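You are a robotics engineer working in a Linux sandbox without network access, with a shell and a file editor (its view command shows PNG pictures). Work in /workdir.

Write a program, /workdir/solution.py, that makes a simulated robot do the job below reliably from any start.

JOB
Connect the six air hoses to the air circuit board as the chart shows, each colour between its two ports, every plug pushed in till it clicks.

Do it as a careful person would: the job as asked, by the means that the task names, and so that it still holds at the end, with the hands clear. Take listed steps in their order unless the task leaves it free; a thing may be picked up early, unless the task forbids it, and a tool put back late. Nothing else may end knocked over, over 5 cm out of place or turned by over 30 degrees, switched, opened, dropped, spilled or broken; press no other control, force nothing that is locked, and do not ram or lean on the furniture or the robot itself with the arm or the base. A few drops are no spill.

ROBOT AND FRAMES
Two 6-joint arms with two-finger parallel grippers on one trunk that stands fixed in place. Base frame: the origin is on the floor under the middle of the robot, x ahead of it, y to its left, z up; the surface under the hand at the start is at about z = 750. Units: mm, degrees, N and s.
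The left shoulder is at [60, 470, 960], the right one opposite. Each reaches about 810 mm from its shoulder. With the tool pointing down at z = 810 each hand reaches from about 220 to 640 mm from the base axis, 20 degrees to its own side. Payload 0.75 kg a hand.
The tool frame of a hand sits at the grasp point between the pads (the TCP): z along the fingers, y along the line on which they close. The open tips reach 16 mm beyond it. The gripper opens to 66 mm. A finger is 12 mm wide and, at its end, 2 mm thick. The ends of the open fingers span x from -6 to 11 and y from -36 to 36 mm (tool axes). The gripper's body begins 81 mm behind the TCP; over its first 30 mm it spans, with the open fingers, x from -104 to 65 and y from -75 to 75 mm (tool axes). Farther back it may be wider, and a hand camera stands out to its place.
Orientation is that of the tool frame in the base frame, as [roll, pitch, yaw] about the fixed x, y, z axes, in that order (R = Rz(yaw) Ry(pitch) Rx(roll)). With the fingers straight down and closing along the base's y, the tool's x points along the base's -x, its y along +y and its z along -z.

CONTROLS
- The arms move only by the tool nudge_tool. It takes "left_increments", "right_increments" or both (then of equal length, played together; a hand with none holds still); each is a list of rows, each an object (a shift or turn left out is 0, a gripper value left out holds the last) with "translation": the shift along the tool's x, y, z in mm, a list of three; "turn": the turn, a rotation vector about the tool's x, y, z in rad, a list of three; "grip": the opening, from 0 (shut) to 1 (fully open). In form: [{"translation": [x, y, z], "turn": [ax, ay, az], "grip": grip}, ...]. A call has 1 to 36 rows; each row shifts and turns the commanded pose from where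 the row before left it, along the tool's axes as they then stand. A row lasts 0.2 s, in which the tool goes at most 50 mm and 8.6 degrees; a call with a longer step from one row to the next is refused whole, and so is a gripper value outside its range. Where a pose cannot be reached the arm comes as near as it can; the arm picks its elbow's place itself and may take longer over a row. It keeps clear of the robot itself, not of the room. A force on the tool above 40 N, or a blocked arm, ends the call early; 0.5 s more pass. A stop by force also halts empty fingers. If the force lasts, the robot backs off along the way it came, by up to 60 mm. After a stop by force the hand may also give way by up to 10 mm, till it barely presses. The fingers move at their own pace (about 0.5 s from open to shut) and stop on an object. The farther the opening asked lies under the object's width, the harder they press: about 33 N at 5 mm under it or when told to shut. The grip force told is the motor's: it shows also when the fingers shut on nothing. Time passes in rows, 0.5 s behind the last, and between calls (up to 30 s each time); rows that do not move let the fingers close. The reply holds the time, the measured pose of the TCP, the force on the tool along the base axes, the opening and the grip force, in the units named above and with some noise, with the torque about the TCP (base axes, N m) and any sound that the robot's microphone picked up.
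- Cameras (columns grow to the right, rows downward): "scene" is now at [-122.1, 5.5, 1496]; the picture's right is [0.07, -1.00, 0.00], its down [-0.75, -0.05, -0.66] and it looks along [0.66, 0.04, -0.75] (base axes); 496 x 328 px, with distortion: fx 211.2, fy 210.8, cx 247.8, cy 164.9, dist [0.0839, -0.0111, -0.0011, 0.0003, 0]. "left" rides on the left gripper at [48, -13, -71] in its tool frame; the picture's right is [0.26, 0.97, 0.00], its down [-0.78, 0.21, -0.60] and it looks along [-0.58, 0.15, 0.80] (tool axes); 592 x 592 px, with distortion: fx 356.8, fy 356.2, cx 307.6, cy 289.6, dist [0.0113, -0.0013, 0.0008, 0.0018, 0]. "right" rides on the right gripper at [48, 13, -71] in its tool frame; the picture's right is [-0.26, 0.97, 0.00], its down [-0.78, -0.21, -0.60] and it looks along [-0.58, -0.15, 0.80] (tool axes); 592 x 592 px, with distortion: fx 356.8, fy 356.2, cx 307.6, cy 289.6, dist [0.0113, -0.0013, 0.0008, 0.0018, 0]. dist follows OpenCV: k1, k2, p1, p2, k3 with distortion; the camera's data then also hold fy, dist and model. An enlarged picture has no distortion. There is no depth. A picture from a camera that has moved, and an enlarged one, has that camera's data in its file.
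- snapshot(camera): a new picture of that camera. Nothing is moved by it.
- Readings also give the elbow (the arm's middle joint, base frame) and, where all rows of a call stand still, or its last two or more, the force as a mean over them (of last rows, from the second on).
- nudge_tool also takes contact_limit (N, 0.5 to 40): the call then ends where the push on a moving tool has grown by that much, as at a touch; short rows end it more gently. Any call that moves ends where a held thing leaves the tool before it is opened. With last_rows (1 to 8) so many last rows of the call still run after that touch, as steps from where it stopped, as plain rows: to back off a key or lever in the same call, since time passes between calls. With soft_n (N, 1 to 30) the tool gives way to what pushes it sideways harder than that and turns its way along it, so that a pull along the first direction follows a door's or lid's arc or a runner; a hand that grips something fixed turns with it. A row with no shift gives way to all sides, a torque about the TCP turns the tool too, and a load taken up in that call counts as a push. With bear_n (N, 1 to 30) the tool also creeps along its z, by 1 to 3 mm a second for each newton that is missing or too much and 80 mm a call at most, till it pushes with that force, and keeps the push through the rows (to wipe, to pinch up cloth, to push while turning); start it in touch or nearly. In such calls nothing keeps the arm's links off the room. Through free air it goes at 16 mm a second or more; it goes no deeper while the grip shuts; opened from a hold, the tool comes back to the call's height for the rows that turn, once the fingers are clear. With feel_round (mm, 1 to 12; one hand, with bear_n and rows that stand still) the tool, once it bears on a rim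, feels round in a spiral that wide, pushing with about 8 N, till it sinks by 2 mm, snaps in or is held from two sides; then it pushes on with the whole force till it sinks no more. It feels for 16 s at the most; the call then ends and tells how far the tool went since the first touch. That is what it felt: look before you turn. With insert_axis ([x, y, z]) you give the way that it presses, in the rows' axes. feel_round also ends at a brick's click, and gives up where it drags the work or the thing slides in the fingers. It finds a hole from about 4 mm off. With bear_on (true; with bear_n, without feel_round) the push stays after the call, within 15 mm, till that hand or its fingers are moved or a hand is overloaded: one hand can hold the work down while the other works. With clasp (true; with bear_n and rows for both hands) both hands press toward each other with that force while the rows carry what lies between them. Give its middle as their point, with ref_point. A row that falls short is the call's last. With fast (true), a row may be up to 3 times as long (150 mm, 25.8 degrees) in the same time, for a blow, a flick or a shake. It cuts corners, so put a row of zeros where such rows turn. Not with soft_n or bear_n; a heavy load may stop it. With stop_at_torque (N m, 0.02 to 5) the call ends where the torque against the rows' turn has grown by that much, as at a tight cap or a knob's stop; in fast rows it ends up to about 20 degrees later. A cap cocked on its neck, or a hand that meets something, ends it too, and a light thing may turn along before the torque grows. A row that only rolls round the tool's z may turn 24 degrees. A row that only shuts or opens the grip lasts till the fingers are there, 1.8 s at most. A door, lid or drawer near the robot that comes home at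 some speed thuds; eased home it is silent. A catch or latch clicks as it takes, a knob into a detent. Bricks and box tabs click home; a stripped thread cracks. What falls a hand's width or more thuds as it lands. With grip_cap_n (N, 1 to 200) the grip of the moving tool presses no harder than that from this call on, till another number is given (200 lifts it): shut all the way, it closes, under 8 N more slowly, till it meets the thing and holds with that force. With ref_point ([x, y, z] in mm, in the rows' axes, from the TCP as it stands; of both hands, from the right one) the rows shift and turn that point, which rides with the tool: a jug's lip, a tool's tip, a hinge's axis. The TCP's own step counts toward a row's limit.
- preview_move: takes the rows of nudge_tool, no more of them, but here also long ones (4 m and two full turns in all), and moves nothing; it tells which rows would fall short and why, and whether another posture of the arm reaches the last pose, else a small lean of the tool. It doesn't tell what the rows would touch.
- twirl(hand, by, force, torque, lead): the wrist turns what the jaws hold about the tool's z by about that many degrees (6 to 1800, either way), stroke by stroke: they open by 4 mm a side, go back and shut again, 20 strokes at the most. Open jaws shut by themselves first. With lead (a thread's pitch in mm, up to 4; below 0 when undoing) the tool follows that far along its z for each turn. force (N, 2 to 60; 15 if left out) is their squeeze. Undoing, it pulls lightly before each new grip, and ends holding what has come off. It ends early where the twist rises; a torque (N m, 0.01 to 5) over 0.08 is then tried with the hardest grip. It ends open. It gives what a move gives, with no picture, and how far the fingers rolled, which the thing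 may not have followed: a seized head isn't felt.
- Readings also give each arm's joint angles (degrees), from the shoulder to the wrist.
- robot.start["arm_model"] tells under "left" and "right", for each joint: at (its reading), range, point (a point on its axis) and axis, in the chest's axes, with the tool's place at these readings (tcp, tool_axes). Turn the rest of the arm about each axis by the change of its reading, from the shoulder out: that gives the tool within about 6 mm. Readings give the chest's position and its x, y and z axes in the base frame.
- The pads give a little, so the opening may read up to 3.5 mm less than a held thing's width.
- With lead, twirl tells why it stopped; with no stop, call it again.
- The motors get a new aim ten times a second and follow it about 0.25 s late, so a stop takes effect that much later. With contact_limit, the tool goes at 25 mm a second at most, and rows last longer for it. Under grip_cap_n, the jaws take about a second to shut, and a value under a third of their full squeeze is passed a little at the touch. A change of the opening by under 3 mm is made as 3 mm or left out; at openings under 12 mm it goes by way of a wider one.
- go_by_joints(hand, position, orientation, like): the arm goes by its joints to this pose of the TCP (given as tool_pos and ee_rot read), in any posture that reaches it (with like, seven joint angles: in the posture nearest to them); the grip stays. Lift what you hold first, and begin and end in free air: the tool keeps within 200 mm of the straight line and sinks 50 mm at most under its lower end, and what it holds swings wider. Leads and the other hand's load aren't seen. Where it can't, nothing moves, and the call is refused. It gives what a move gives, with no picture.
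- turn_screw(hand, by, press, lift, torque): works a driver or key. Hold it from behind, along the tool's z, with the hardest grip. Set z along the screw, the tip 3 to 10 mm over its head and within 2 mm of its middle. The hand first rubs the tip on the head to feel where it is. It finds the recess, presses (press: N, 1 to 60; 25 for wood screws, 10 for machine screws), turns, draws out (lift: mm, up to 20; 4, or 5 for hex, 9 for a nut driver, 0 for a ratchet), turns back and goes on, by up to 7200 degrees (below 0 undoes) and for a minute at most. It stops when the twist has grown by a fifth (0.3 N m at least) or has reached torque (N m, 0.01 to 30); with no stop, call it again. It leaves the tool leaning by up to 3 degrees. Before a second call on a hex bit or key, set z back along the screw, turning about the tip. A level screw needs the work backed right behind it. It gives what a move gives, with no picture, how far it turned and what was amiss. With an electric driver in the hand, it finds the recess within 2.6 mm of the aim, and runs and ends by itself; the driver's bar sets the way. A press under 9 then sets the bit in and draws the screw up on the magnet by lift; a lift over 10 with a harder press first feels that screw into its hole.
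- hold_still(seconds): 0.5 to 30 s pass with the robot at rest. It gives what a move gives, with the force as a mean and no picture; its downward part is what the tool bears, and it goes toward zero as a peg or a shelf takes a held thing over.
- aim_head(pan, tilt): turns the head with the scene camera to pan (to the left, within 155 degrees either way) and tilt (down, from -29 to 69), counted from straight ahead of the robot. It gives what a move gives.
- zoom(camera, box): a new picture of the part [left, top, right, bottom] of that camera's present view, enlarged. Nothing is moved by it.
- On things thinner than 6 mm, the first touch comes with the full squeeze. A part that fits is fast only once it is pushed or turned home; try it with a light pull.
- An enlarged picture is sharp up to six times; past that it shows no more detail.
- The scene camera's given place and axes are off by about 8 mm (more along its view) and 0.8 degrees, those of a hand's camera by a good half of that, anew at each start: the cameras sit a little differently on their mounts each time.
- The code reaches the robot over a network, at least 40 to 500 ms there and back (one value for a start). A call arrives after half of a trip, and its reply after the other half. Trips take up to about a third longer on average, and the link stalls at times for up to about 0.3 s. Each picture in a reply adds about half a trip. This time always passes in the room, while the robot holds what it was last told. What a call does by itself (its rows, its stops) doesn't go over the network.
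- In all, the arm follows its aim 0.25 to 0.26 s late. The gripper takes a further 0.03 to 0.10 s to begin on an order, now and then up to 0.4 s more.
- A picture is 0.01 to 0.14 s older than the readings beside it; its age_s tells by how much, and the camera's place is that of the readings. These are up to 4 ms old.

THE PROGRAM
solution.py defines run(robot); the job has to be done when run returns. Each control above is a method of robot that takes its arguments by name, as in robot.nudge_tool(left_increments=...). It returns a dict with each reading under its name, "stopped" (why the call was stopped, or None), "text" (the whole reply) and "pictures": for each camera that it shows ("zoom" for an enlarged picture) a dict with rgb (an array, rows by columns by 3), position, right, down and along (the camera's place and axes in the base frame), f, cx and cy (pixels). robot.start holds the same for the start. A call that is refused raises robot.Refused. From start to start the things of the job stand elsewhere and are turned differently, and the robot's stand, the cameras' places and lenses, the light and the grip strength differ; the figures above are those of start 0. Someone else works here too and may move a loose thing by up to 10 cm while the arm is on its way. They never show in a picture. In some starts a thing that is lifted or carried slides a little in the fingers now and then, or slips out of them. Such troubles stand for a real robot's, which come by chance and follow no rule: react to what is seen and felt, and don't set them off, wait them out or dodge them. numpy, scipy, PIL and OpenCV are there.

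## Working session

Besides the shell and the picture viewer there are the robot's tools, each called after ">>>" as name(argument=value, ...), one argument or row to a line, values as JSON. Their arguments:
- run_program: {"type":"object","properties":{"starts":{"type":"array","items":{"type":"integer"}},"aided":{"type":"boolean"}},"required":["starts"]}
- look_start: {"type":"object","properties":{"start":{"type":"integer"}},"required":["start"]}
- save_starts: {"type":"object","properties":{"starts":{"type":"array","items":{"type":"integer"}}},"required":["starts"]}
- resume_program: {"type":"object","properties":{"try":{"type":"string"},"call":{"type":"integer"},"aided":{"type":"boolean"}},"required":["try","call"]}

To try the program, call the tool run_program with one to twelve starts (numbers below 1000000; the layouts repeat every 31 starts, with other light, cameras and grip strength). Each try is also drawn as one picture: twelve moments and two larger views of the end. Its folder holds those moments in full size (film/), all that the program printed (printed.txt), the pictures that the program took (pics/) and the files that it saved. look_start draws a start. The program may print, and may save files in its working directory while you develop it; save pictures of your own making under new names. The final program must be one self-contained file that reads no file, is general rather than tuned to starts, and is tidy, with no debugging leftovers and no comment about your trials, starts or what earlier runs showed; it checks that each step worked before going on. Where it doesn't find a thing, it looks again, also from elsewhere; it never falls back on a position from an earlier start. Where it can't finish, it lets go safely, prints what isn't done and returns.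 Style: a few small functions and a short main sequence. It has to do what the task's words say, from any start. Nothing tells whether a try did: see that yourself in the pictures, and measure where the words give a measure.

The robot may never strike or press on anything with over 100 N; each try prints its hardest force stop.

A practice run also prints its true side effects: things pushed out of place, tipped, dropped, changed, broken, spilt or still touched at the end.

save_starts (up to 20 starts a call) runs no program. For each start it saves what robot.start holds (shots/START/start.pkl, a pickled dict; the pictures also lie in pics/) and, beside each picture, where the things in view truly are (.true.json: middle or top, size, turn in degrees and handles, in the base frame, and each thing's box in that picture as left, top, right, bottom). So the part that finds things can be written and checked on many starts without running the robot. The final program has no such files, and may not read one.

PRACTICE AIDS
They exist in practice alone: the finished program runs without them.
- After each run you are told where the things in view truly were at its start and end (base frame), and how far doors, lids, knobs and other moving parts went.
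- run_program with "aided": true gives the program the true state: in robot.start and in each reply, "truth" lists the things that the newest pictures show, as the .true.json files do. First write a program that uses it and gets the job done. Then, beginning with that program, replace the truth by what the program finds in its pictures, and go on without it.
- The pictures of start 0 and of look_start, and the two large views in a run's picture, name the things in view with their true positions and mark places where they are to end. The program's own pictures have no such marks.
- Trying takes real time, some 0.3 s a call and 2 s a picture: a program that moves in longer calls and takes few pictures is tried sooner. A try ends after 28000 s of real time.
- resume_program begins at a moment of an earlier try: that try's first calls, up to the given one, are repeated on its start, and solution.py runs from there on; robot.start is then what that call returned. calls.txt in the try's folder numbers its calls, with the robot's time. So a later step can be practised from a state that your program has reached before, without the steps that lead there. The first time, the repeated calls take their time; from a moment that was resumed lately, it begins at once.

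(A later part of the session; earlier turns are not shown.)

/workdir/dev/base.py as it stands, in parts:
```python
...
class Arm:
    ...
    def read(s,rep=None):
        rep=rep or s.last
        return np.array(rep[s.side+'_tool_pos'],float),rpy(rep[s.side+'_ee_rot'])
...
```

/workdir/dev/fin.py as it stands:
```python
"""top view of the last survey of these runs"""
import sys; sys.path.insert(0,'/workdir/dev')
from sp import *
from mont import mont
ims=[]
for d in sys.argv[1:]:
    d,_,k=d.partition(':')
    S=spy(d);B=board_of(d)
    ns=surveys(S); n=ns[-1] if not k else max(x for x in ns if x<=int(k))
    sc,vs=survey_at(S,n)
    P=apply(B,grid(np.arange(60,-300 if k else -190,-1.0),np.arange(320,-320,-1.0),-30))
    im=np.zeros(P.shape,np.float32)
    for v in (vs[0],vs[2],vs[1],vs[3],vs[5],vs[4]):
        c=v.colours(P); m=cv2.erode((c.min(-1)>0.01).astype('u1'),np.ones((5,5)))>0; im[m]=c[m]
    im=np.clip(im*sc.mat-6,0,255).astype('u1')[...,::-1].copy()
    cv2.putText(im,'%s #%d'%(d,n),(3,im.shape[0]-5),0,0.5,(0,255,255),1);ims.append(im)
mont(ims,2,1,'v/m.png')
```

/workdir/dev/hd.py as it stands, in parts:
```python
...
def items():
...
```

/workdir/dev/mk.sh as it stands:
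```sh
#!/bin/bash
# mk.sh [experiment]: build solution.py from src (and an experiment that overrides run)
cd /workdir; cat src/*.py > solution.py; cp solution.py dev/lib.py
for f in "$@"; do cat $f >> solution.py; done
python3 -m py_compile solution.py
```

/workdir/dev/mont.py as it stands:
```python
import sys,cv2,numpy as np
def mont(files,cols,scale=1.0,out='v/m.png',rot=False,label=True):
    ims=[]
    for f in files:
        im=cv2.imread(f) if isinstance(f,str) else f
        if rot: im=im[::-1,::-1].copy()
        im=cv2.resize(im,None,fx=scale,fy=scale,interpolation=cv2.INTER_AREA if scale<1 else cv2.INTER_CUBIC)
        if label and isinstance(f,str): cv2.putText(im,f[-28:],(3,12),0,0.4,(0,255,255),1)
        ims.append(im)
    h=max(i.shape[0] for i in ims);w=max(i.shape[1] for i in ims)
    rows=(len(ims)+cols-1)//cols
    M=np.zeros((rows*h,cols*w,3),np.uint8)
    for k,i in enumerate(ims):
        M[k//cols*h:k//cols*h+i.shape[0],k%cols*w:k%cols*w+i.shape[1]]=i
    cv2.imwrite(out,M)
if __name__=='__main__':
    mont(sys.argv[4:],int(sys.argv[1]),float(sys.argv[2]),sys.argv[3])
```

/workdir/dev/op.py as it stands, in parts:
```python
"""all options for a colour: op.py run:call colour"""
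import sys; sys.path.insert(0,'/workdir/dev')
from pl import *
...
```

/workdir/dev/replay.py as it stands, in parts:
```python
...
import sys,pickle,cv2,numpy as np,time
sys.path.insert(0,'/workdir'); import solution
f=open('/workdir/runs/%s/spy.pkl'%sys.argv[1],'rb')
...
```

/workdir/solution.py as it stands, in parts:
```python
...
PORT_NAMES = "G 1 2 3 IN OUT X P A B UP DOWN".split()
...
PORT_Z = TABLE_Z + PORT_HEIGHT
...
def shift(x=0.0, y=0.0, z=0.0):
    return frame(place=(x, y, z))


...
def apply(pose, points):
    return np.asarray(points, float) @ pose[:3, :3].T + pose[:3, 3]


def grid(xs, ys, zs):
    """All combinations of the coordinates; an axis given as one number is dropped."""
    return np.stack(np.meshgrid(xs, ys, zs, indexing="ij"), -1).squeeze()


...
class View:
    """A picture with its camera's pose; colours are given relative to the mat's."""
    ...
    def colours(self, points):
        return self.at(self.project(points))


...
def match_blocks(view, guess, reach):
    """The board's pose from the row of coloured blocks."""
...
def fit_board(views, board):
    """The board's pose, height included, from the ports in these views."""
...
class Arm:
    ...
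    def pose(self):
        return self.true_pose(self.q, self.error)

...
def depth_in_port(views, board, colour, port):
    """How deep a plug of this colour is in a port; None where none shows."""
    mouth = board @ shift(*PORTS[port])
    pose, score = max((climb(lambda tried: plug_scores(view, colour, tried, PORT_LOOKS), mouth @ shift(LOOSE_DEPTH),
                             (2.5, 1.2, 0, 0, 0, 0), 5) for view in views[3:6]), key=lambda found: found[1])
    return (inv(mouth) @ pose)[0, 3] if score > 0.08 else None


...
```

```bash
cd /workdir && cat runs/049_start142/pics/1063_zoom.json | tr -d '\n ' | cut -c1-500; echo; cat runs/049_start142/pics/1057_scene.json | tr -d '\n ' | cut -c1-500
cat > dev/fin2.py <<'E'
"""top view of the last survey of unaided runs (from pics/), with each plug's depth"""
import sys,glob,json,os; sys.path.insert(0,'/workdir'); sys.path.insert(0,'/workdir/dev')
from solution import *
from mont import mont
def load(p):
    j=json.load(open(p[:-4]+'.json')); j={k:(np.array(v) if isinstance(v,list) else v) for k,v in j.items()}
    return dict(j,rgb=cv2.imread(p)[...,::-1])
def survey_at(P,i):
    sc=View(load(P[i])); vs=[View(load(p),sc.mat) for p in P[i+1:i+7]]
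    for v in vs: v.pose[:3,3]=sc.pose[:3,3]
    return sc,vs
CH={'black':(0,1),'yellow':(2,4),'blue':(3,7),'green':(5,6),'red':(8,11),'orange':(9,10)}
ims=[]
for d in sys.argv[1:]:
    P=sorted(glob.glob('/workdir/runs/%s/pics/*.png'%d),key=lambda p:int(os.path.basename(p).split('_')[0]))
    S=[i for i,p in enumerate(P) if 'scene' in p and all('zoom' in q for q in P[i+1:i+7])]
    sc,vs=survey_at(P,S[0]); B=fit_board(vs[3:],fit_board(vs[3:],match_blocks(sc,shift(550,0,PORT_Z),150)))
    sc,vs=survey_at(P,S[-1])
    dep={p:depth_in_port(vs,B,c,p) for c,ps in CH.items() for p in ps}
    print(d,len(S)-2,'steps',' '.join('%s:%s'%(PORT_NAMES[p],'--' if dep[p] is None else '%.1f'%dep[p]) for p in range(12)))
    G=apply(B,grid(np.arange(60,-190,-1.0),np.arange(320,-320,-1.0),-30))
    im=np.zeros(G.shape,np.float32)
    for v in (vs[0],vs[2],vs[1],vs[3],vs[5],vs[4]):
        c=v.colours(G); m=cv2.erode((c.min(-1)>0.01).astype('u1'),np.ones((5,5)))>0; im[m]=c[m]
    im=np.clip(im*sc.mat-6,0,255).astype('u1')[...,::-1].copy()
    cv2.putText(im,d,(3,im.shape[0]-5),0,0.5,(0,255,255),1);ims.append(im)
mont(ims,2,1,'v/m.png')
E
python3 dev/fin2.py $(ls runs | grep ^049)
```

```text
{"position":[-125.4,-0.1,1491.4],"right":[-0.0012,-1.0,0.0],"down":[-0.7872,0.001,-0.6167],"along":[0.6167,-0.0007,-0.7872],"f":1138.9,"cx":-152.5,"cy":191.4,"age_s":0.017}

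{"position":[-125.4,-0.1,1491.4],"right":[-0.0012,-1.0,0.0],"down":[-0.7872,0.001,-0.6167],"along":[0.6167,-0.0007,-0.7872],"f":208.5,"cx":247.8,"cy":164.9,"fy":208.1,"dist":[0.0839,-0.0111,-0.0011,0.0003,0],"model":"radial","age_s":0.033}
049_start140 12 steps G:12.1 1:12.4 2:13.0 3:12.2 IN:14.4 OUT:12.4 X:12.5 P:12.4 A:12.5 B:13.8 UP:13.2 DOWN:13.0
049_start141 14 steps G:13.8 1:13.8 2:14.1 3:12.2 IN:14.1 OUT:11.6 X:11.8 P:12.4 A:13.8 B:13.5 UP:13.8 DOWN:13.6
049_start142 20 steps G:13.0 1:13.6 2:14.1 3:12.7 IN:13.2 OUT:12.4 X:12.2 P:12.1 A:12.8 B:13.0 UP:13.0 DOWN:13.5
049_start143 12 steps G:13.9 1:12.7 2:14.1 3:12.5 IN:14.7 OUT:12.4 X:13.0 P:12.2 A:12.8 B:14.4 UP:12.8 DOWN:13.2
049_start146 14 steps G:13.6 1:12.4 2:13.8 3:12.7 IN:13.9 OUT:13.0 X:13.2 P:12.2 A:13.6 B:13.3 UP:13.6 DOWN:13.2
049_start147 13 steps G:12.5 1:12.7 2:12.7 3:12.2 IN:13.5 OUT:11.8 X:12.5 P:12.5 A:12.7 B:12.7 UP:12.7 DOWN:13.5
049_start148 13 steps G:11.9 1:12.4 2:12.8 3:12.2 IN:13.2 OUT:12.4 X:12.2 P:12.2 A:13.2 B:14.1 UP:13.5 DOWN:13.0
049_start149 12 steps G:13.0 1:14.2 2:14.4 3:12.7 IN:14.7 OUT:12.7 X:13.5 P:12.7 A:12.7 B:13.2 UP:14.1 DOWN:13.0
049_start150 16 steps G:12.7 1:12.7 2:13.5 3:12.8 IN:13.6 OUT:12.2 X:13.0 P:11.9 A:13.5 B:14.6 UP:14.4 DOWN:12.8
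049_start151 14 steps G:12.7 1:12.8 2:14.1 3:12.8 IN:12.8 OUT:13.0 X:12.8 P:12.7 A:13.0 B:13.6 UP:13.5 DOWN:13.2
049_start153 12 steps G:13.0 1:13.3 2:14.7 3:12.7 IN:14.6 OUT:12.4 X:13.8 P:12.8 A:13.3 B:13.0 UP:13.6 DOWN:13.3
049_start154 15 steps G:12.5 1:13.5 2:13.3 3:11.4 IN:12.8 OUT:12.8 X:11.8 P:12.1 A:13.5 B:13.5 UP:13.0 DOWN:13.0
```

View /workdir/v/m.png

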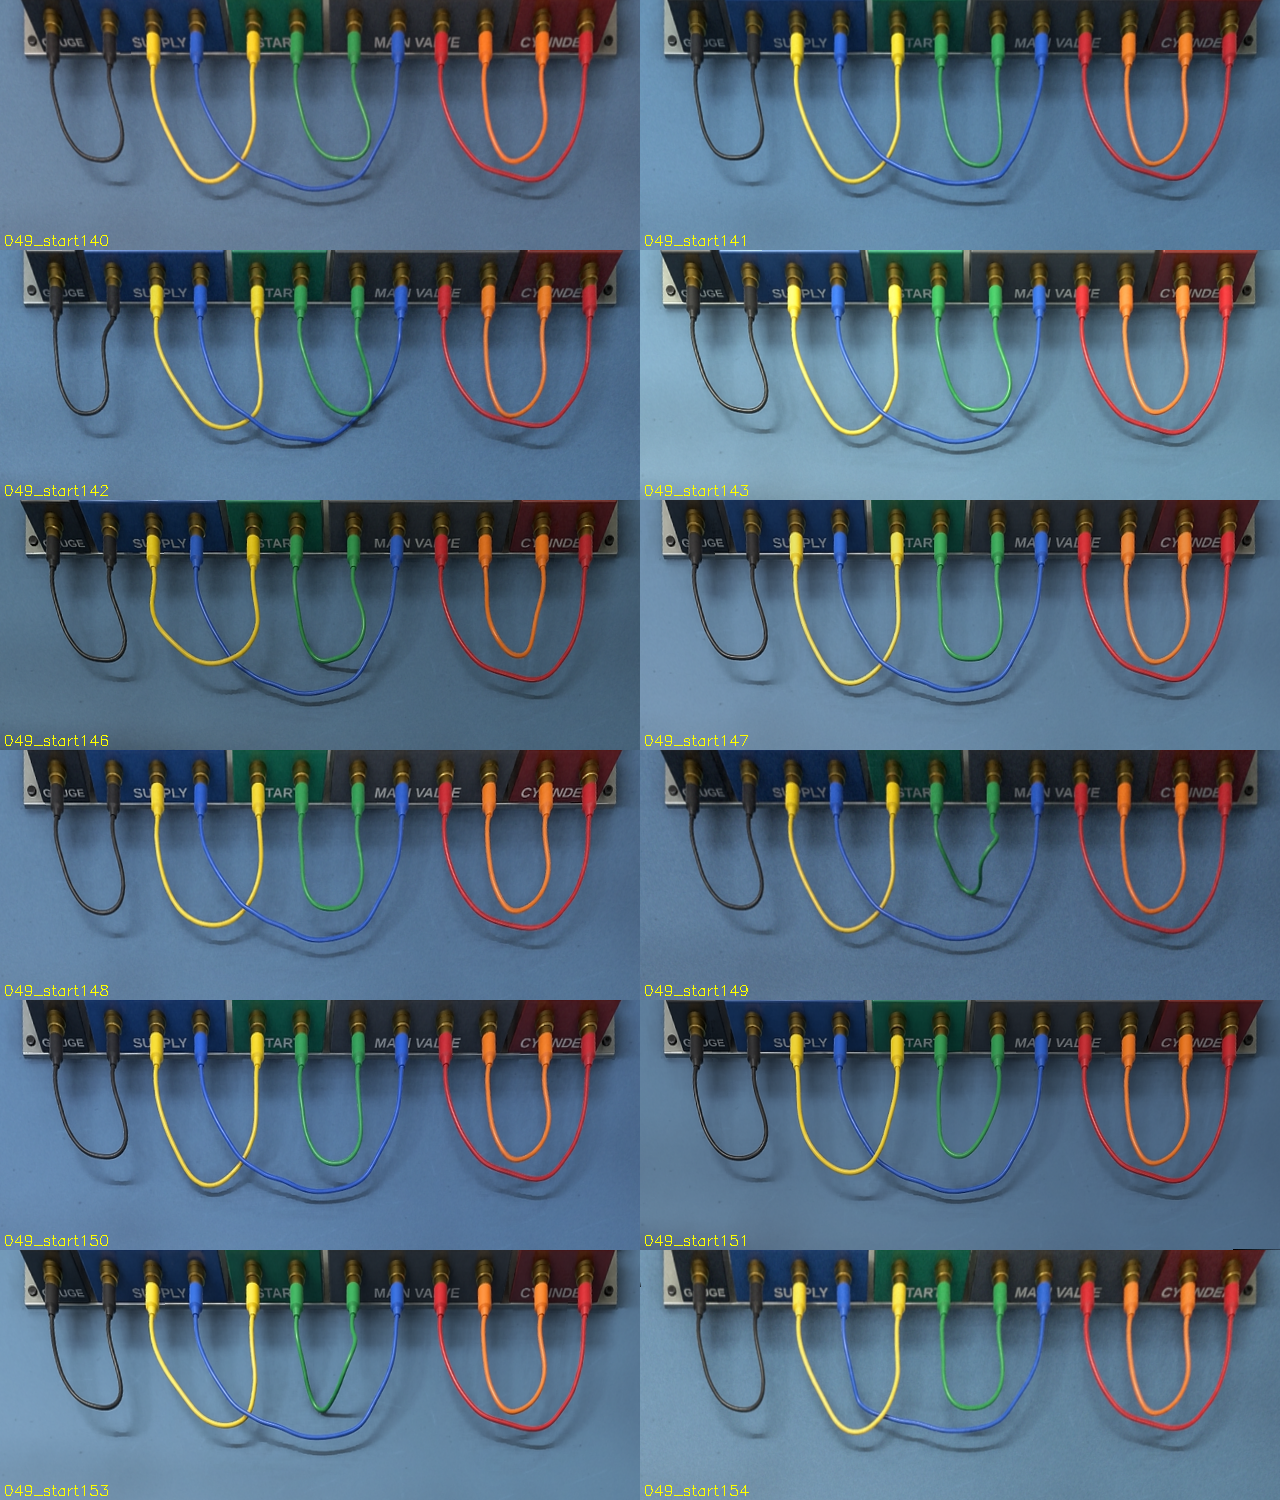

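```bash
cd /workdir && cut -d' ' -f4- runs/049_start*/calls.txt | cut -c1-80 | sort | uniq -c | sort -rn | head -12
cat > dev/hist2.py <<'E'
"""per survey of unaided runs: which plugs show in their ports"""
import sys; runs=sys.argv[1:]; sys.argv=sys.argv[:1]
src=open('/workdir/dev/fin2.py').read().split('ims=[]')[0]; exec(src)
for d in runs:
    P=sorted(glob.glob('/workdir/runs/%s/pics/*.png'%d),key=lambda p:int(os.path.basename(p).split('_')[0]))
    S=[i for i,p in enumerate(P) if 'scene' in p and all('zoom' in q for q in P[i+1:i+7])]
    sc,vs=survey_at(P,S[0]); B=fit_board(vs[3:],fit_board(vs[3:],match_blocks(sc,shift(550,0,PORT_Z),150)))
    last=set(); out=[]
    for a,i in zip(S[1:],S[2:]):
        sc,vs=survey_at(P,i)
        dep={p:depth_in_port(vs,B,c,p) for c,ps in CH.items() for p in ps}
        now={p for p in dep if dep[p] and dep[p]>10}
        zooms=sum('zoom' in q for q in P[a+7:i])
        out.append(' '.join(['+'+PORT_NAMES[p] for p in now-last]+['-'+PORT_NAMES[p] for p in last-now]) or '.%d'%zooms); last=now
    print(d,' | '.join(out))
E
(python3 dev/hist2.py 049_start141 049_start142 049_start146 049_start147 & python3 dev/hist2.py 049_start148 049_start150 049_start151 049_start154; wait)
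```

```text
   7119 nudge_tool
   1314 zoom
    608 snapshot
    255 go_by_joints
     12 aim_head
049_start148 +G | +1 | +2 | +IN | +P | .1 | +3 | +DOWN | +A | +UP | +B | +X | +OUT
049_start150 +2 | +IN | +P | +3 | +G | +1 | +UP | +B | +DOWN | +A | .0 | .0 | +OUT | .0 | .2 | +X
049_start151 .1 | +P | +3 | +2 | +IN | +G | +1 | .1 | +X | +OUT | +DOWN | +A | +UP | +B
049_start154 +P | +3 | +G | .1 | .0 | +1 | +UP | +B | +2 | +IN | .0 | +X | +OUT | +DOWN | +A
049_start141 +2 | +IN | +G | +1 | .0 | +UP | +B | +3 | +P | +DOWN | +A | +OUT | .0 | +X
049_start142 .1 | +2 | +IN | .1 | +A | +UP | +B | .0 | +OUT | .0 | .1 | +X | +P | +3 | .0 | .0 | +DOWN | .0 | +G | +1
049_start146 +3 | +P | +IN | +2 | +G | +1 | +DOWN | +A | +OUT | +X | +B | .1 | +UP | .1
049_start147 +DOWN | +A | +G | +1 | .0 | +3 | +P | +2 | +IN | +UP | +B | +X | +OUT
```

```bash
cd /workdir && cp -r src /tmp/src_049 && dev/mk.sh dev/dbg.py && echo built
```

```text
built
```

>>> run_program(
  starts=[155,156,157,158,159,160,161,175,183,173,163,167],
  aided=true,
)

```text
start 155: the program ran to its end; ended at 956 s after 829 calls; force stops 0; side effects: none; picture: runs/050_start155/film.png
truly, at the start (base frame, mm): green air hose middle [339.0, 123.0, 753.0]; green hose plug middle [293.0, 235.0, 756.0], turned -159.0 degrees; green hose plug middle [384.0, 11.0, 756.0], turned 26.0 degrees; orange air hose middle [302.0, -140.0, 753.0]; orange hose plug middle [318.0, -20.0, 756.0], turned -17.0 degrees; orange hose plug middle [284.0, -260.0, 756.0], turned 176.0 degrees; red air hose middle [299.0, 7.0, 753.0]; red hose plug middle [359.0, 151.0, 756.0], turned -120.0 degrees; red hose plug middle [247.0, -140.0, 756.0], turned 94.0 degrees; black air hose middle [458.0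, 238.0, 754.0]; black hose plug middle [410.0, 350.0, 756.0], turned -159.0 degrees; black hose plug middle [510.0, 129.0, 756.0], turned -62.0 degrees; blue air hose middle [406.0, 38.0, 753.0]; blue hose plug middle [410.0, 219.0, 756.0], turned 178.0 degrees; blue hose plug middle [403.0, -143.0, 756.0], turned 177.0 degrees; yellow air hose middle [478.0, 117.0, 753.0]
truly, at the end (base frame, mm): green air hose middle [481.0, 24.0, 785.0]; green hose plug middle [547.0, 61.0, 792.0], turned -92.0 degrees; green hose plug middle [547.0, 6.0, 792.0], turned 86.0 degrees; orange air hose middle [479.0, -149.0, 786.0]; orange hose plug middle [547.0, -120.0, 792.0], turned -116.0 degrees; orange hose plug middle [547.0, -174.0, 792.0], turned -93.0 degrees; red air hose middle [468.0, -151.0, 781.0]; red hose plug middle [547.0, -78.0, 792.0], turned -90.0 degrees; red hose plug middle [547.0, -216.0, 792.0], turned -175.0 degrees; black air hose middle [480.0, 265.0, 785.0]; blue air hose middle [462.0, 59.0, 778.0]; blue hose plug middle [547.0, 158.0, 792.0], turned -91.0 degrees; blue hose plug middle [547.0, -36.0, 792.0], turned -94.0 degrees; yellow air hose middle [472.0, 149.0, 782.0]; yellow hose plug middle [547.0, 103.0, 792.0], turned -35.0 degrees; green sample lipstick middle [340.0, -445.0, 789.0], turned -90.0 degrees
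All six hoses are connected.

start 156: the program ran to its end; ended at 912 s after 740 calls; force stops 1, the hardest at 40 N; side effects: none; picture: runs/050_start156/film.png
truly, at the start (base frame, mm): green air hose middle [247.0, 45.0, 753.0]; green hose plug middle [244.0, 166.0, 756.0], turned -172.0 degrees; green hose plug middle [250.0, -76.0, 756.0], turned -119.0 degrees; orange air hose middle [428.0, -240.0, 753.0]; orange hose plug middle [371.0, -133.0, 756.0], turned -162.0 degrees; orange hose plug middle [481.0, -348.0, 756.0], turned -163.0 degrees; red air hose middle [369.0, -42.0, 753.0]; red hose plug middle [383.0, 114.0, 756.0], turned 176.0 degrees; red hose plug middle [361.0, -197.0, 756.0], turned -2.0 degrees; black air hose middle [353.0, 86.0, 753.0]; black hose plug middle [387.0, 202.0, 756.0], turned 170.0 degrees; black hose plug middle [318.0, -30.0, 756.0], turned -90.0 degrees; blue air hose middle [434.0, -110.0, 754.0]; blue hose plug middle [445.0, 70.0, 756.0], turned 174.0 degrees; blue hose plug middle [407.0, -289.0, 756.0], turned -103.0 degrees; yellow air hose middle [475.0, 98.0, 753.0]
truly, at the end (base frame, mm): green air hose middle [479.0, -67.0, 787.0]; green hose plug middle [547.0, -39.0, 792.0], turned 106.0 degrees; green hose plug middle [547.0, -94.0, 792.0], turned -97.0 degrees; orange air hose middle [479.0, -249.0, 787.0]; orange hose plug middle [547.0, -220.0, 792.0], turned 130.0 degrees; orange hose plug middle [547.0, -274.0, 792.0], turned -145.0 degrees; red air hose middle [468.0, -251.0, 781.0]; red hose plug middle [547.0, -178.0, 792.0], turned -127.0 degrees; red hose plug middle [547.0, -316.0, 792.0], turned -98.0 degrees; black air hose middle [480.0, 162.0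, 786.0]; black hose plug middle [547.0, 196.0, 792.0], turned 57.0 degrees; black hose plug middle [547.0, 141.0, 792.0], turned -86.0 degrees; blue air hose middle [462.0, -42.0, 780.0]; blue hose plug middle [547.0, 58.0, 792.0], turned -94.0 degrees; blue hose plug middle [547.0, -136.0, 792.0], turned 93.0 degrees; yellow air hose middle [472.0, 49.0, 780.0]
All six hoses are connected.

start 157: the program ran to its end; ended at 984 s after 772 calls; force stops 0; side effects: none; picture: runs/050_start157/film.png
truly, at the start (base frame, mm): green air hose middle [219.0, 4.0, 753.0]; green hose plug middle [227.0, 125.0, 756.0], turned -178.0 degrees; orange air hose middle [345.0, -284.0, 753.0]; orange hose plug middle [343.0, -163.0, 756.0], turned -10.0 degrees; orange hose plug middle [346.0, -405.0, 756.0], turned -175.0 degrees; red air hose middle [313.0, -96.0, 753.0]; red hose plug middle [293.0, 59.0, 756.0], turned -176.0 degrees; red hose plug middle [332.0, -251.0, 756.0], turned 151.0 degrees; black air hose middle [456.0, 129.0, 754.0]; black hose plug middle [455.0, 250.0, 756.0], turned 0.0 degrees; black hose plug middle [456.0, 8.0, 756.0], turned -90.0 degrees; blue air hose middle [398.0, -151.0, 753.0]; blue hose plug middle [361.0, 26.0, 756.0], turned -169.0 degrees; blue hose plug middle [436.0, -328.0, 756.0], turned -169.0 degrees; yellow air hose middle [449.0, 24.0, 753.0]; yellow hose plug middle [468.0, 163.0, 756.0], turned -8.0 degrees
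truly, at the end (base frame, mm): green air hose middle [429.0, -121.0, 786.0]; green hose plug middle [497.0, -89.0, 792.0], turned -104.0 degrees; green hose plug middle [497.0, -144.0, 792.0], turned -91.0 degrees; orange air hose middle [428.0, -299.0, 788.0]; orange hose plug middle [497.0, -269.0, 792.0], turned 139.0 degrees; orange hose plug middle [497.0, -324.0, 792.0], turned 88.0 degrees; red air hose middle [418.0, -300.0, 783.0]; red hose plug middle [497.0, -227.0, 792.0], turned -174.0 degrees; red hose plug middle [497.0, -366.0, 792.0], turned 88.0 degrees; black air hose middle [441.0, 94.0, 789.0]; black hose plug middle [497.0, 145.0, 792.0], turned -85.0 degrees; black hose plug middle [497.0, 91.0, 792.0], turned 86.0 degrees; blue air hose middle [412.0, -92.0, 777.0]; blue hose plug middle [497.0, -186.0, 792.0], turned 99.0 degrees; yellow air hose middle [424.0, 5.0, 779.0]; yellow hose plug middle [497.0, 50.0, 792.0], turned -93.0 degrees
All six hoses are connected.

start 158: the program ran to its end; ended at 1132 s after 843 calls; force stops 0; side effects: none; picture: runs/050_start158/film.png
truly, at the start (base frame, mm): green air hose middle [324.0, 223.0, 753.0]; green hose plug middle [382.0, 330.0, 756.0], turned 158.0 degrees; green hose plug middle [267.0, 117.0, 756.0], turned -148.0 degrees; orange air hose middle [265.0, -183.0, 753.0]; orange hose plug middle [272.0, -63.0, 756.0], turned -14.0 degrees; orange hose plug middle [255.0, -304.0, 756.0], turned 180.0 degrees; red air hose middle [294.0, -151.0, 753.0]; red hose plug middle [293.0, 5.0, 756.0], turned 177.0 degrees; red hose plug middle [295.0, -307.0, 756.0], turned 143.0 degrees; black air hose middle [494.0, 225.0, 754.0]; black hose plug middle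 [463.0, 339.0, 756.0], turned 23.0 degrees; black hose plug middle [483.0, 107.0, 756.0], turned 165.0 degrees; blue air hose middle [401.0, -57.0, 753.0]; blue hose plug middle [394.0, 124.0, 756.0], turned -178.0 degrees; blue hose plug middle [409.0, -238.0, 756.0], turned -179.0 degrees; yellow air hose middle [469.0, 67.0, 753.0]
truly, at the end (base frame, mm): green air hose middle [436.0, -21.0, 780.0]; orange air hose middle [429.0, -199.0, 787.0]; orange hose plug middle [497.0, -170.0, 792.0], turned -108.0 degrees; orange hose plug middle [497.0, -224.0, 792.0], turned 58.0 degrees; red air hose middle [418.0, -201.0, 782.0]; red hose plug middle [497.0, -128.0, 792.0], turned -96.0 degrees; red hose plug middle [497.0, -266.0, 792.0], turned -93.0 degrees; black air hose middle [429.0, 215.0, 786.0]; black hose plug middle [497.0, 246.0, 792.0], turned -91.0 degrees; black hose plug middle [497.0, 191.0, 792.0], turned -90.0 degrees; blue air hose middle [412.0, 7.0, 778.0]; blue hose plug middle [497.0, 108.0, 792.0], turned -93.0 degrees; yellow air hose middle [460.0, 95.0, 806.0]; yellow hose plug middle [497.0, 149.0, 792.0], turned -83.0 degrees; red sample lipstick middle [318.0, -439.0, 789.0], turned -90.0 degrees; purple sample lipstick middle [374.0, -439.0, 789.0], turned -90.0 degrees
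All six hoses are connected.

start 159: the program ran to its end; ended at 850 s after 701 calls; force stops 0; side effects: none; picture: runs/050_start159/film.png
truly, at the start (base frame, mm): green air hose middle [295.0, 278.0, 753.0]; green hose plug middle [342.0, 389.0, 756.0], turned 163.0 degrees; green hose plug middle [247.0, 167.0, 756.0], turned -143.0 degrees; orange air hose middle [297.0, -151.0, 753.0]; orange hose plug middle [282.0, -30.0, 756.0], turned -4.0 degrees; orange hose plug middle [310.0, -271.0, 756.0], turned -169.0 degrees; red air hose middle [323.0, -64.0, 753.0]; red hose plug middle [259.0, 79.0, 756.0], turned -160.0 degrees; red hose plug middle [386.0, -206.0, 756.0], turned 167.0 degrees; black air hose middle [386.0, 154.0, 755.0]; black hose plug middle [392.0, 274.0, 756.0], turned 172.0 degrees; black hose plug middle [370.0, 34.0, 756.0], turned -97.0 degrees; blue air hose middle [410.0, -15.0, 753.0]; blue hose plug middle [357.0, 158.0, 756.0], turned 126.0 degrees; blue hose plug middle [462.0, -188.0, 756.0], turned -166.0 degrees; yellow air hose middle [500.0, 126.0, 753.0]
truly, at the end (base frame, mm): green air hose middle [483.0, 28.0, 781.0]; green hose plug middle [547.0, 61.0, 792.0], turned -92.0 degrees; green hose plug middle [547.0, 7.0, 792.0], turned 83.0 degrees; orange air hose middle [478.0, -149.0, 787.0]; orange hose plug middle [546.0, -120.0, 792.0], turned 152.0 degrees; orange hose plug middle [547.0, -174.0, 792.0], turned -101.0 degrees; red air hose middle [468.0, -151.0, 782.0]; red hose plug middle [547.0, -78.0, 792.0], turned -91.0 degrees; red hose plug middle [547.0, -216.0, 792.0], turned 73.0 degrees; black air hose middle [480.0, 262.0, 785.0]; black hose plug middle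 [547.0, 296.0, 792.0], turned -121.0 degrees; black hose plug middle [546.0, 242.0, 792.0], turned -76.0 degrees; blue air hose middle [462.0, 59.0, 778.0]; blue hose plug middle [547.0, 157.0, 792.0], turned -89.0 degrees; blue hose plug middle [547.0, -36.0, 792.0], turned -90.0 degrees; yellow air hose middle [472.0, 150.0, 779.0]
All six hoses are connected.

start 160: the program ran to its end; ended at 928 s after 719 calls; force stops 1, the hardest at 40 N; side effects: none; picture: runs/050_start160/film.png
truly, at the start (base frame, mm): green air hose middle [262.0, 79.0, 753.0]; green hose plug middle [272.0, 199.0, 756.0], turned -178.0 degrees; green hose plug middle [253.0, -42.0, 756.0], turned -98.0 degrees; orange hose plug middle [216.0, -301.0, 756.0], turned -178.0 degrees; red air hose middle [311.0, -241.0, 753.0]; red hose plug middle [293.0, -86.0, 756.0], turned 174.0 degrees; red hose plug middle [330.0, -396.0, 756.0], turned 154.0 degrees; black air hose middle [265.0, -76.0, 753.0]; black hose plug middle [297.0, 40.0, 756.0], turned 163.0 degrees; black hose plug middle [240.0, -195.0, 756.0], turned 168.0 degrees; blue air hose middle [346.0, -48.0, 753.0]; blue hose plug middle [368.0, 131.0, 756.0], turned 170.0 degrees; blue hose plug middle [340.0, -228.0, 756.0], turned -179.0 degrees; yellow air hose middle [452.0, -43.0, 753.0]; yellow hose plug middle [460.0, 98.0, 756.0], turned -1.0 degrees; yellow hose plug middle [444.0, -184.0, 756.0], turned 176.0 degrees
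truly, at the end (base frame, mm): green air hose middle [429.0, -117.0, 786.0]; green hose plug middle [497.0, -89.0, 792.0], turned 46.0 degrees; green hose plug middle [497.0, -144.0, 792.0], turned -94.0 degrees; orange air hose middle [429.0, -298.0, 788.0]; orange hose plug middle [497.0, -269.0, 792.0], turned -92.0 degrees; orange hose plug middle [497.0, -324.0, 792.0], turned -89.0 degrees; red air hose middle [418.0, -300.0, 782.0]; red hose plug middle [497.0, -228.0, 792.0], turned 101.0 degrees; red hose plug middle [497.0, -366.0, 792.0], turned 93.0 degrees; black air hose middle [430.0, 111.0, 786.0]; black hose plug middle [497.0, 146.0, 792.0], turned -121.0 degrees; black hose plug middle [496.0, 91.0, 792.0], turned 60.0 degrees; blue air hose middle [412.0, -93.0, 779.0]; blue hose plug middle [497.0, 7.0, 792.0], turned -90.0 degrees; blue hose plug middle [497.0, -185.0, 792.0], turned 73.0 degrees; yellow air hose middle [422.0, -2.0, 781.0]
All six hoses are connected.

start 161: the program ran to its end; ended at 874 s after 762 calls; force stops 0; side effects: none; picture: runs/050_start161/film.png
truly, at the start (base frame, mm): green air hose middle [234.0, 152.0, 753.0]; green hose plug middle [266.0, 269.0, 756.0], turned 171.0 degrees; orange air hose middle [228.0, -187.0, 753.0]; orange hose plug middle [218.0, -67.0, 756.0], turned -6.0 degrees; orange hose plug middle [238.0, -308.0, 756.0], turned -171.0 degrees; red air hose middle [303.0, -80.0, 753.0]; red hose plug middle [279.0, 74.0, 756.0], turned -175.0 degrees; red hose plug middle [326.0, -234.0, 756.0], turned 165.0 degrees; black air hose middle [353.0, 114.0, 753.0]; black hose plug middle [377.0, 232.0, 756.0], turned 175.0 degrees; black hose plug middle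 [328.0, -5.0, 756.0], turned -132.0 degrees; blue air hose middle [431.0, -24.0, 753.0]; blue hose plug middle [400.0, 154.0, 756.0], turned -171.0 degrees; blue hose plug middle [461.0, -203.0, 756.0], turned -172.0 degrees; yellow air hose middle [460.0, 82.0, 753.0]; yellow hose plug middle [442.0, 222.0, 756.0], turned 10.0 degrees
truly, at the end (base frame, mm): green air hose middle [431.0, -25.0, 784.0]; green hose plug middle [497.0, 11.0, 792.0], turned -94.0 degrees; green hose plug middle [497.0, -43.0, 792.0], turned -80.0 degrees; orange air hose middle [429.0, -202.0, 792.0]; orange hose plug middle [497.0, -170.0, 792.0], turned -91.0 degrees; orange hose plug middle [497.0, -224.0, 792.0], turned -88.0 degrees; red air hose middle [418.0, -201.0, 782.0]; red hose plug middle [497.0, -128.0, 792.0], turned 98.0 degrees; red hose plug middle [497.0, -266.0, 792.0], turned 82.0 degrees; black air hose middle [430.0, 212.0, 786.0]; blue air hose middle [412.0, 9.0, 779.0]; blue hose plug middle [497.0, 107.0, 792.0], turned 107.0 degrees; blue hose plug middle [497.0, -86.0, 792.0], turned 26.0 degrees; yellow air hose middle [422.0, 98.0, 783.0]; yellow hose plug middle [497.0, 53.0, 792.0], turned -90.0 degrees; red sample lipstick middle [318.0, -439.0, 789.0], turned -90.0 degrees
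All six hoses are connected.

start 175: the program ran to its end; ended at 977 s after 707 calls; force stops 1, the hardest at 40 N; side effects: none; picture: runs/050_start175/film.png
truly, at the start (base frame, mm): green air hose middle [377.0, 45.0, 753.0]; green hose plug middle [351.0, 163.0, 756.0], turned 39.0 degrees; green hose plug middle [402.0, -74.0, 756.0], turned -177.0 degrees; orange air hose middle [265.0, -114.0, 753.0]; orange hose plug middle [283.0, 5.0, 756.0], turned -19.0 degrees; orange hose plug middle [246.0, -234.0, 756.0], turned 175.0 degrees; red air hose middle [332.0, -32.0, 753.0]; red hose plug middle [317.0, 123.0, 756.0], turned -178.0 degrees; red hose plug middle [347.0, -187.0, 756.0], turned 162.0 degrees; black air hose middle [391.0, 201.0, 754.0]; black hose plug middle [424.0, 318.0, 756.0], turned -14.0 degrees; black hose plug middle [355.0, 86.0, 756.0], turned -110.0 degrees; blue air hose middle [426.0, 27.0, 753.0]; blue hose plug middle [446.0, 207.0, 756.0], turned 173.0 degrees; blue hose plug middle [406.0, -153.0, 756.0], turned 172.0 degrees; yellow air hose middle [504.0, 146.0, 753.0]
truly, at the end (base frame, mm): green air hose middle [480.0, -23.0, 784.0]; green hose plug middle [547.0, 11.0, 792.0], turned -94.0 degrees; green hose plug middle [546.0, -43.0, 792.0], turned 88.0 degrees; orange air hose middle [479.0, -199.0, 788.0]; orange hose plug middle [547.0, -170.0, 792.0], turned -104.0 degrees; orange hose plug middle [547.0, -224.0, 792.0], turned -80.0 degrees; red air hose middle [468.0, -200.0, 782.0]; red hose plug middle [547.0, -266.0, 792.0], turned -68.0 degrees; black air hose middle [480.0, 212.0, 787.0]; blue air hose middle [462.0, 8.0, 780.0]; blue hose plug middle [547.0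, 107.0, 792.0], turned -117.0 degrees; blue hose plug middle [547.0, -86.0, 792.0], turned -3.0 degrees; yellow air hose middle [472.0, 96.0, 782.0]; yellow hose plug middle [547.0, 53.0, 792.0], turned -90.0 degrees; red sample lipstick middle [368.0, -439.0, 789.0], turned -90.0 degrees; green sample lipstick middle [340.0, -495.0, 789.0], turned -90.0 degrees
All six hoses are connected.

start 183: the program ran to its end; ended at 1017 s after 767 calls; force stops 0; side effects: none; picture: runs/050_start183/film.png
truly, at the start (base frame, mm): green air hose middle [243.0, 253.0, 753.0]; green hose plug middle [285.0, 139.0, 756.0], turned -100.0 degrees; orange hose plug middle [217.0, -49.0, 756.0], turned -16.0 degrees; red air hose middle [310.0, -155.0, 753.0]; red hose plug middle [293.0, 0.0, 756.0], turned -177.0 degrees; red hose plug middle [327.0, -310.0, 756.0], turned 163.0 degrees; black air hose middle [344.0, 150.0, 753.0]; black hose plug middle [335.0, 271.0, 756.0], turned -169.0 degrees; black hose plug middle [354.0, 30.0, 756.0], turned -115.0 degrees; blue air hose middle [480.0, -7.0, 753.0]; blue hose plug middle [489.0, 174.0, 756.0], turned 176.0 degrees; blue hose plug middle [471.0, -188.0, 756.0], turned 176.0 degrees; yellow air hose middle [408.0, 147.0, 753.0]; yellow hose plug middle [393.0, 287.0, 756.0], turned 9.0 degrees; yellow hose plug middle [422.0, 7.0, 756.0], turned -174.0 degrees; red sample lipstick middle [318.0, -439.0, 789.0], turned -90.0 degrees
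truly, at the end (base frame, mm): green air hose middle [433.0, -20.0, 776.0]; green hose plug middle [497.0, 11.0, 792.0], turned 93.0 degrees; green hose plug middle [497.0, -43.0, 792.0], turned -94.0 degrees; orange air hose middle [429.0, -203.0, 787.0]; orange hose plug middle [497.0, -169.0, 792.0], turned -88.0 degrees; orange hose plug middle [497.0, -224.0, 792.0], turned -90.0 degrees; red air hose middle [418.0, -201.0, 783.0]; red hose plug middle [497.0, -127.0, 792.0], turned -95.0 degrees; red hose plug middle [497.0, -266.0, 792.0], turned 54.0 degrees; black air hose middle [430.0, 212.0, 787.0]; black hose plug middle [497.0, 246.0, 792.0], turned -110.0 degrees; black hose plug middle [497.0, 191.0, 793.0], turned -43.0 degrees; blue air hose middle [414.0, 4.0, 775.0]; blue hose plug middle [497.0, 107.0, 792.0], turned 111.0 degrees; blue hose plug middle [497.0, -86.0, 792.0], turned 83.0 degrees; yellow air hose middle [421.0, 101.0, 782.0]
All six hoses are connected.

start 173: the program ran to its end; ended at 1282 s after 792 calls; force stops 2, the hardest at 40 N; side effects: none; picture: runs/050_start173/film.png
truly, at the start (base frame, mm): green air hose middle [252.0, 137.0, 753.0]; green hose plug middle [279.0, 255.0, 756.0], turned 173.0 degrees; green hose plug middle [224.0, 19.0, 756.0], turned -133.0 degrees; orange air hose middle [253.0, -144.0, 753.0]; orange hose plug middle [265.0, -23.0, 756.0], turned -17.0 degrees; orange hose plug middle [238.0, -264.0, 756.0], turned 178.0 degrees; red air hose middle [312.0, -71.0, 753.0]; red hose plug middle [284.0, 82.0, 756.0], turned -173.0 degrees; red hose plug middle [339.0, -225.0, 756.0], turned 152.0 degrees; black air hose middle [327.0, 45.0, 753.0]; black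 hose plug middle [330.0, 166.0, 756.0], turned -175.0 degrees; black hose plug middle [324.0, -75.0, 756.0], turned -122.0 degrees; blue air hose middle [484.0, -32.0, 753.0]; blue hose plug middle [475.0, 148.0, 756.0], turned -178.0 degrees; blue hose plug middle [493.0, -213.0, 756.0], turned -179.0 degrees; yellow air hose middle [412.0, -6.0, 753.0]
truly, at the end (base frame, mm): green air hose middle [430.0, -71.0, 785.0]; green hose plug middle [497.0, -39.0, 792.0], turned -91.0 degrees; green hose plug middle [497.0, -94.0, 792.0], turned -89.0 degrees; orange air hose middle [429.0, -248.0, 788.0]; orange hose plug middle [497.0, -219.0, 792.0], turned -108.0 degrees; orange hose plug middle [497.0, -274.0, 792.0], turned -89.0 degrees; red air hose middle [418.0, -251.0, 783.0]; red hose plug middle [497.0, -178.0, 792.0], turned -144.0 degrees; red hose plug middle [497.0, -316.0, 792.0], turned 90.0 degrees; black air hose middle [430.0, 169.0, 799.0]; blue air hose middle [412.0, -41.0, 778.0]; blue hose plug middle [497.0, 57.0, 792.0], turned 92.0 degrees; blue hose plug middle [497.0, -136.0, 792.0], turned 77.0 degrees; yellow air hose middle [421.0, 48.0, 785.0]; yellow hose plug middle [497.0, 100.0, 792.0], turned -116.0 degrees; yellow hose plug middle [497.0, 3.0, 792.0], turned 82.0 degrees
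All six hoses are connected.

start 163: the program ran to its end; ended at 995 s after 781 calls; force stops 2, the hardest at 40 N; side effects: none; picture: runs/050_start163/film.png
truly, at the start (base frame, mm): green air hose middle [379.0, 318.0, 753.0]; green hose plug middle [440.0, 422.0, 756.0], turned 156.0 degrees; green hose plug middle [317.0, 214.0, 756.0], turned -150.0 degrees; orange air hose middle [293.0, -55.0, 755.0]; orange hose plug middle [310.0, 64.0, 756.0], turned -114.0 degrees; orange hose plug middle [259.0, -171.0, 756.0], turned 179.0 degrees; red air hose middle [286.0, -20.0, 753.0]; red hose plug middle [248.0, 131.0, 756.0], turned 173.0 degrees; red hose plug middle [329.0, -170.0, 756.0], turned 162.0 degrees; black air hose middle [515.0, 252.0, 753.0]; black hose plug middle [522.0, 373.0, 756.0], turned -177.0 degrees; black hose plug middle [508.0, 132.0, 756.0], turned -123.0 degrees; blue air hose middle [474.0, -73.0, 753.0]; blue hose plug middle [423.0, 101.0, 756.0], turned -70.0 degrees; blue hose plug middle [523.0, -247.0, 756.0], turned -166.0 degrees; yellow air hose middle [436.0, 75.0, 753.0]
truly, at the end (base frame, mm): green air hose middle [481.0, 25.0, 785.0]; green hose plug middle [547.0, 61.0, 792.0], turned -92.0 degrees; green hose plug middle [547.0, 6.0, 792.0], turned -84.0 degrees; orange air hose middle [480.0, -139.0, 794.0]; orange hose plug middle [547.0, -120.0, 792.0], turned -56.0 degrees; orange hose plug middle [547.0, -174.0, 792.0], turned -90.0 degrees; red air hose middle [468.0, -150.0, 783.0]; red hose plug middle [547.0, -78.0, 792.0], turned -98.0 degrees; red hose plug middle [546.0, -216.0, 792.0], turned -53.0 degrees; black air hose middle [480.0, 264.0, 786.0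]; black hose plug middle [547.0, 241.0, 792.0], turned -90.0 degrees; blue air hose middle [462.0, 57.0, 778.0]; blue hose plug middle [547.0, 157.0, 792.0], turned -90.0 degrees; yellow air hose middle [471.0, 155.0, 785.0]; yellow hose plug middle [546.0, 200.0, 792.0], turned -90.0 degrees; yellow hose plug middle [547.0, 103.0, 792.0], turned -90.0 degrees
All six hoses are connected.

start 167: the program ran to its end; ended at 1288 s after 860 calls; force stops 1, the hardest at 40 N; side effects: none; picture: runs/050_start167/film.png
truly, at the start (base frame, mm): green air hose middle [296.0, 204.0, 753.0]; green hose plug middle [252.0, 317.0, 756.0], turned -152.0 degrees; green hose plug middle [339.0, 91.0, 756.0], turned -99.0 degrees; orange air hose middle [270.0, -239.0, 753.0]; orange hose plug middle [265.0, -119.0, 756.0], turned -9.0 degrees; orange hose plug middle [273.0, -360.0, 756.0], turned -174.0 degrees; red air hose middle [434.0, -113.0, 754.0]; red hose plug middle [418.0, 33.0, 761.0], turned -159.0 degrees; red hose plug middle [389.0, -259.0, 756.0], turned -23.0 degrees; black air hose middle [424.0, 107.0, 753.0]; black hose plug middle [438.0, 227.0, 756.0], turned 172.0 degrees; black hose plug middle [408.0, -13.0, 756.0], turned 72.0 degrees; blue air hose middle [510.0, -54.0, 753.0]; blue hose plug middle [503.0, 127.0, 756.0], turned -180.0 degrees; blue hose plug middle [517.0, -235.0, 756.0], turned 180.0 degrees; yellow air hose middle [452.0, 5.0, 753.0]
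truly, at the end (base frame, mm): green air hose middle [481.0, -70.0, 778.0]; green hose plug middle [547.0, -94.0, 792.0], turned -91.0 degrees; orange air hose middle [479.0, -247.0, 786.0]; orange hose plug middle [547.0, -219.0, 792.0], turned -132.0 degrees; orange hose plug middle [547.0, -274.0, 792.0], turned -133.0 degrees; red air hose middle [466.0, -248.0, 796.0]; red hose plug middle [546.0, -178.0, 792.0], turned -91.0 degrees; red hose plug middle [547.0, -316.0, 792.0], turned -86.0 degrees; black air hose middle [480.0, 163.0, 786.0]; black hose plug middle [547.0, 196.0, 792.0], turned 116.0 degrees; black hose plug middle [547.0, 141.0, 792.0], turned 65.0 degrees; blue air hose middle [463.0, -42.0, 776.0]; blue hose plug middle [547.0, 57.0, 792.0], turned -89.0 degrees; blue hose plug middle [547.0, -136.0, 792.0], turned 109.0 degrees; yellow air hose middle [472.0, 56.0, 788.0]; yellow hose plug middle [547.0, 99.0, 792.0], turned -90.0 degrees
All six hoses are connected.
```

```bash
cd /workdir && python3 dev/fin.py $(ls runs | grep ^050) && for d in runs/050_*; do n=$d/notes.txt; echo "$(basename $d) steps $(grep -c '^STEP' $n) slips $(grep -c 'held thing left' $n) thud $(grep -c 'thud' $n) pop $(grep -c 'pop' $n) struck $(grep -c STRUCK $n) lift $(grep -c LIFT $n) search $(grep -c search $n)"; done; grep -h STRUCK runs/050_*/notes.txt runs/048_*/notes.txt
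```

```text
050_start155 steps 13 slips 0 thud 0 pop 0 struck 0 lift 0 search 0
050_start156 steps 13 slips 0 thud 0 pop 0 struck 0 lift 0 search 0
050_start157 steps 13 slips 0 thud 0 pop 0 struck 0 lift 0 search 0
050_start158 steps 15 slips 0 thud 0 pop 2 struck 2 lift 0 search 0
050_start159 steps 12 slips 0 thud 0 pop 0 struck 0 lift 0 search 0
050_start160 steps 12 slips 0 thud 0 pop 0 struck 0 lift 0 search 0
050_start161 steps 13 slips 0 thud 0 pop 0 struck 0 lift 0 search 0
050_start163 steps 14 slips 0 thud 0 pop 0 struck 0 lift 0 search 0
050_start167 steps 16 slips 0 thud 1 pop 1 struck 1 lift 0 search 0
050_start173 steps 14 slips 0 thud 0 pop 1 struck 1 lift 0 search 0
050_start175 steps 12 slips 0 thud 0 pop 0 struck 0 lift 0 search 0
050_start183 steps 14 slips 0 thud 0 pop 0 struck 0 lift 0 search 0
  #347 STRUCK IN 14.40624999999983 None True
  #795 STRUCK 2 14.40624999999983 12.218749999999886 False
  #812 STRUCK DOWN 13.625000000000114 11.124999999999886 False
  #406 STRUCK 1 13.468749999999943 None True
  #909 STRUCK DOWN 13.9375 11.75 False
```

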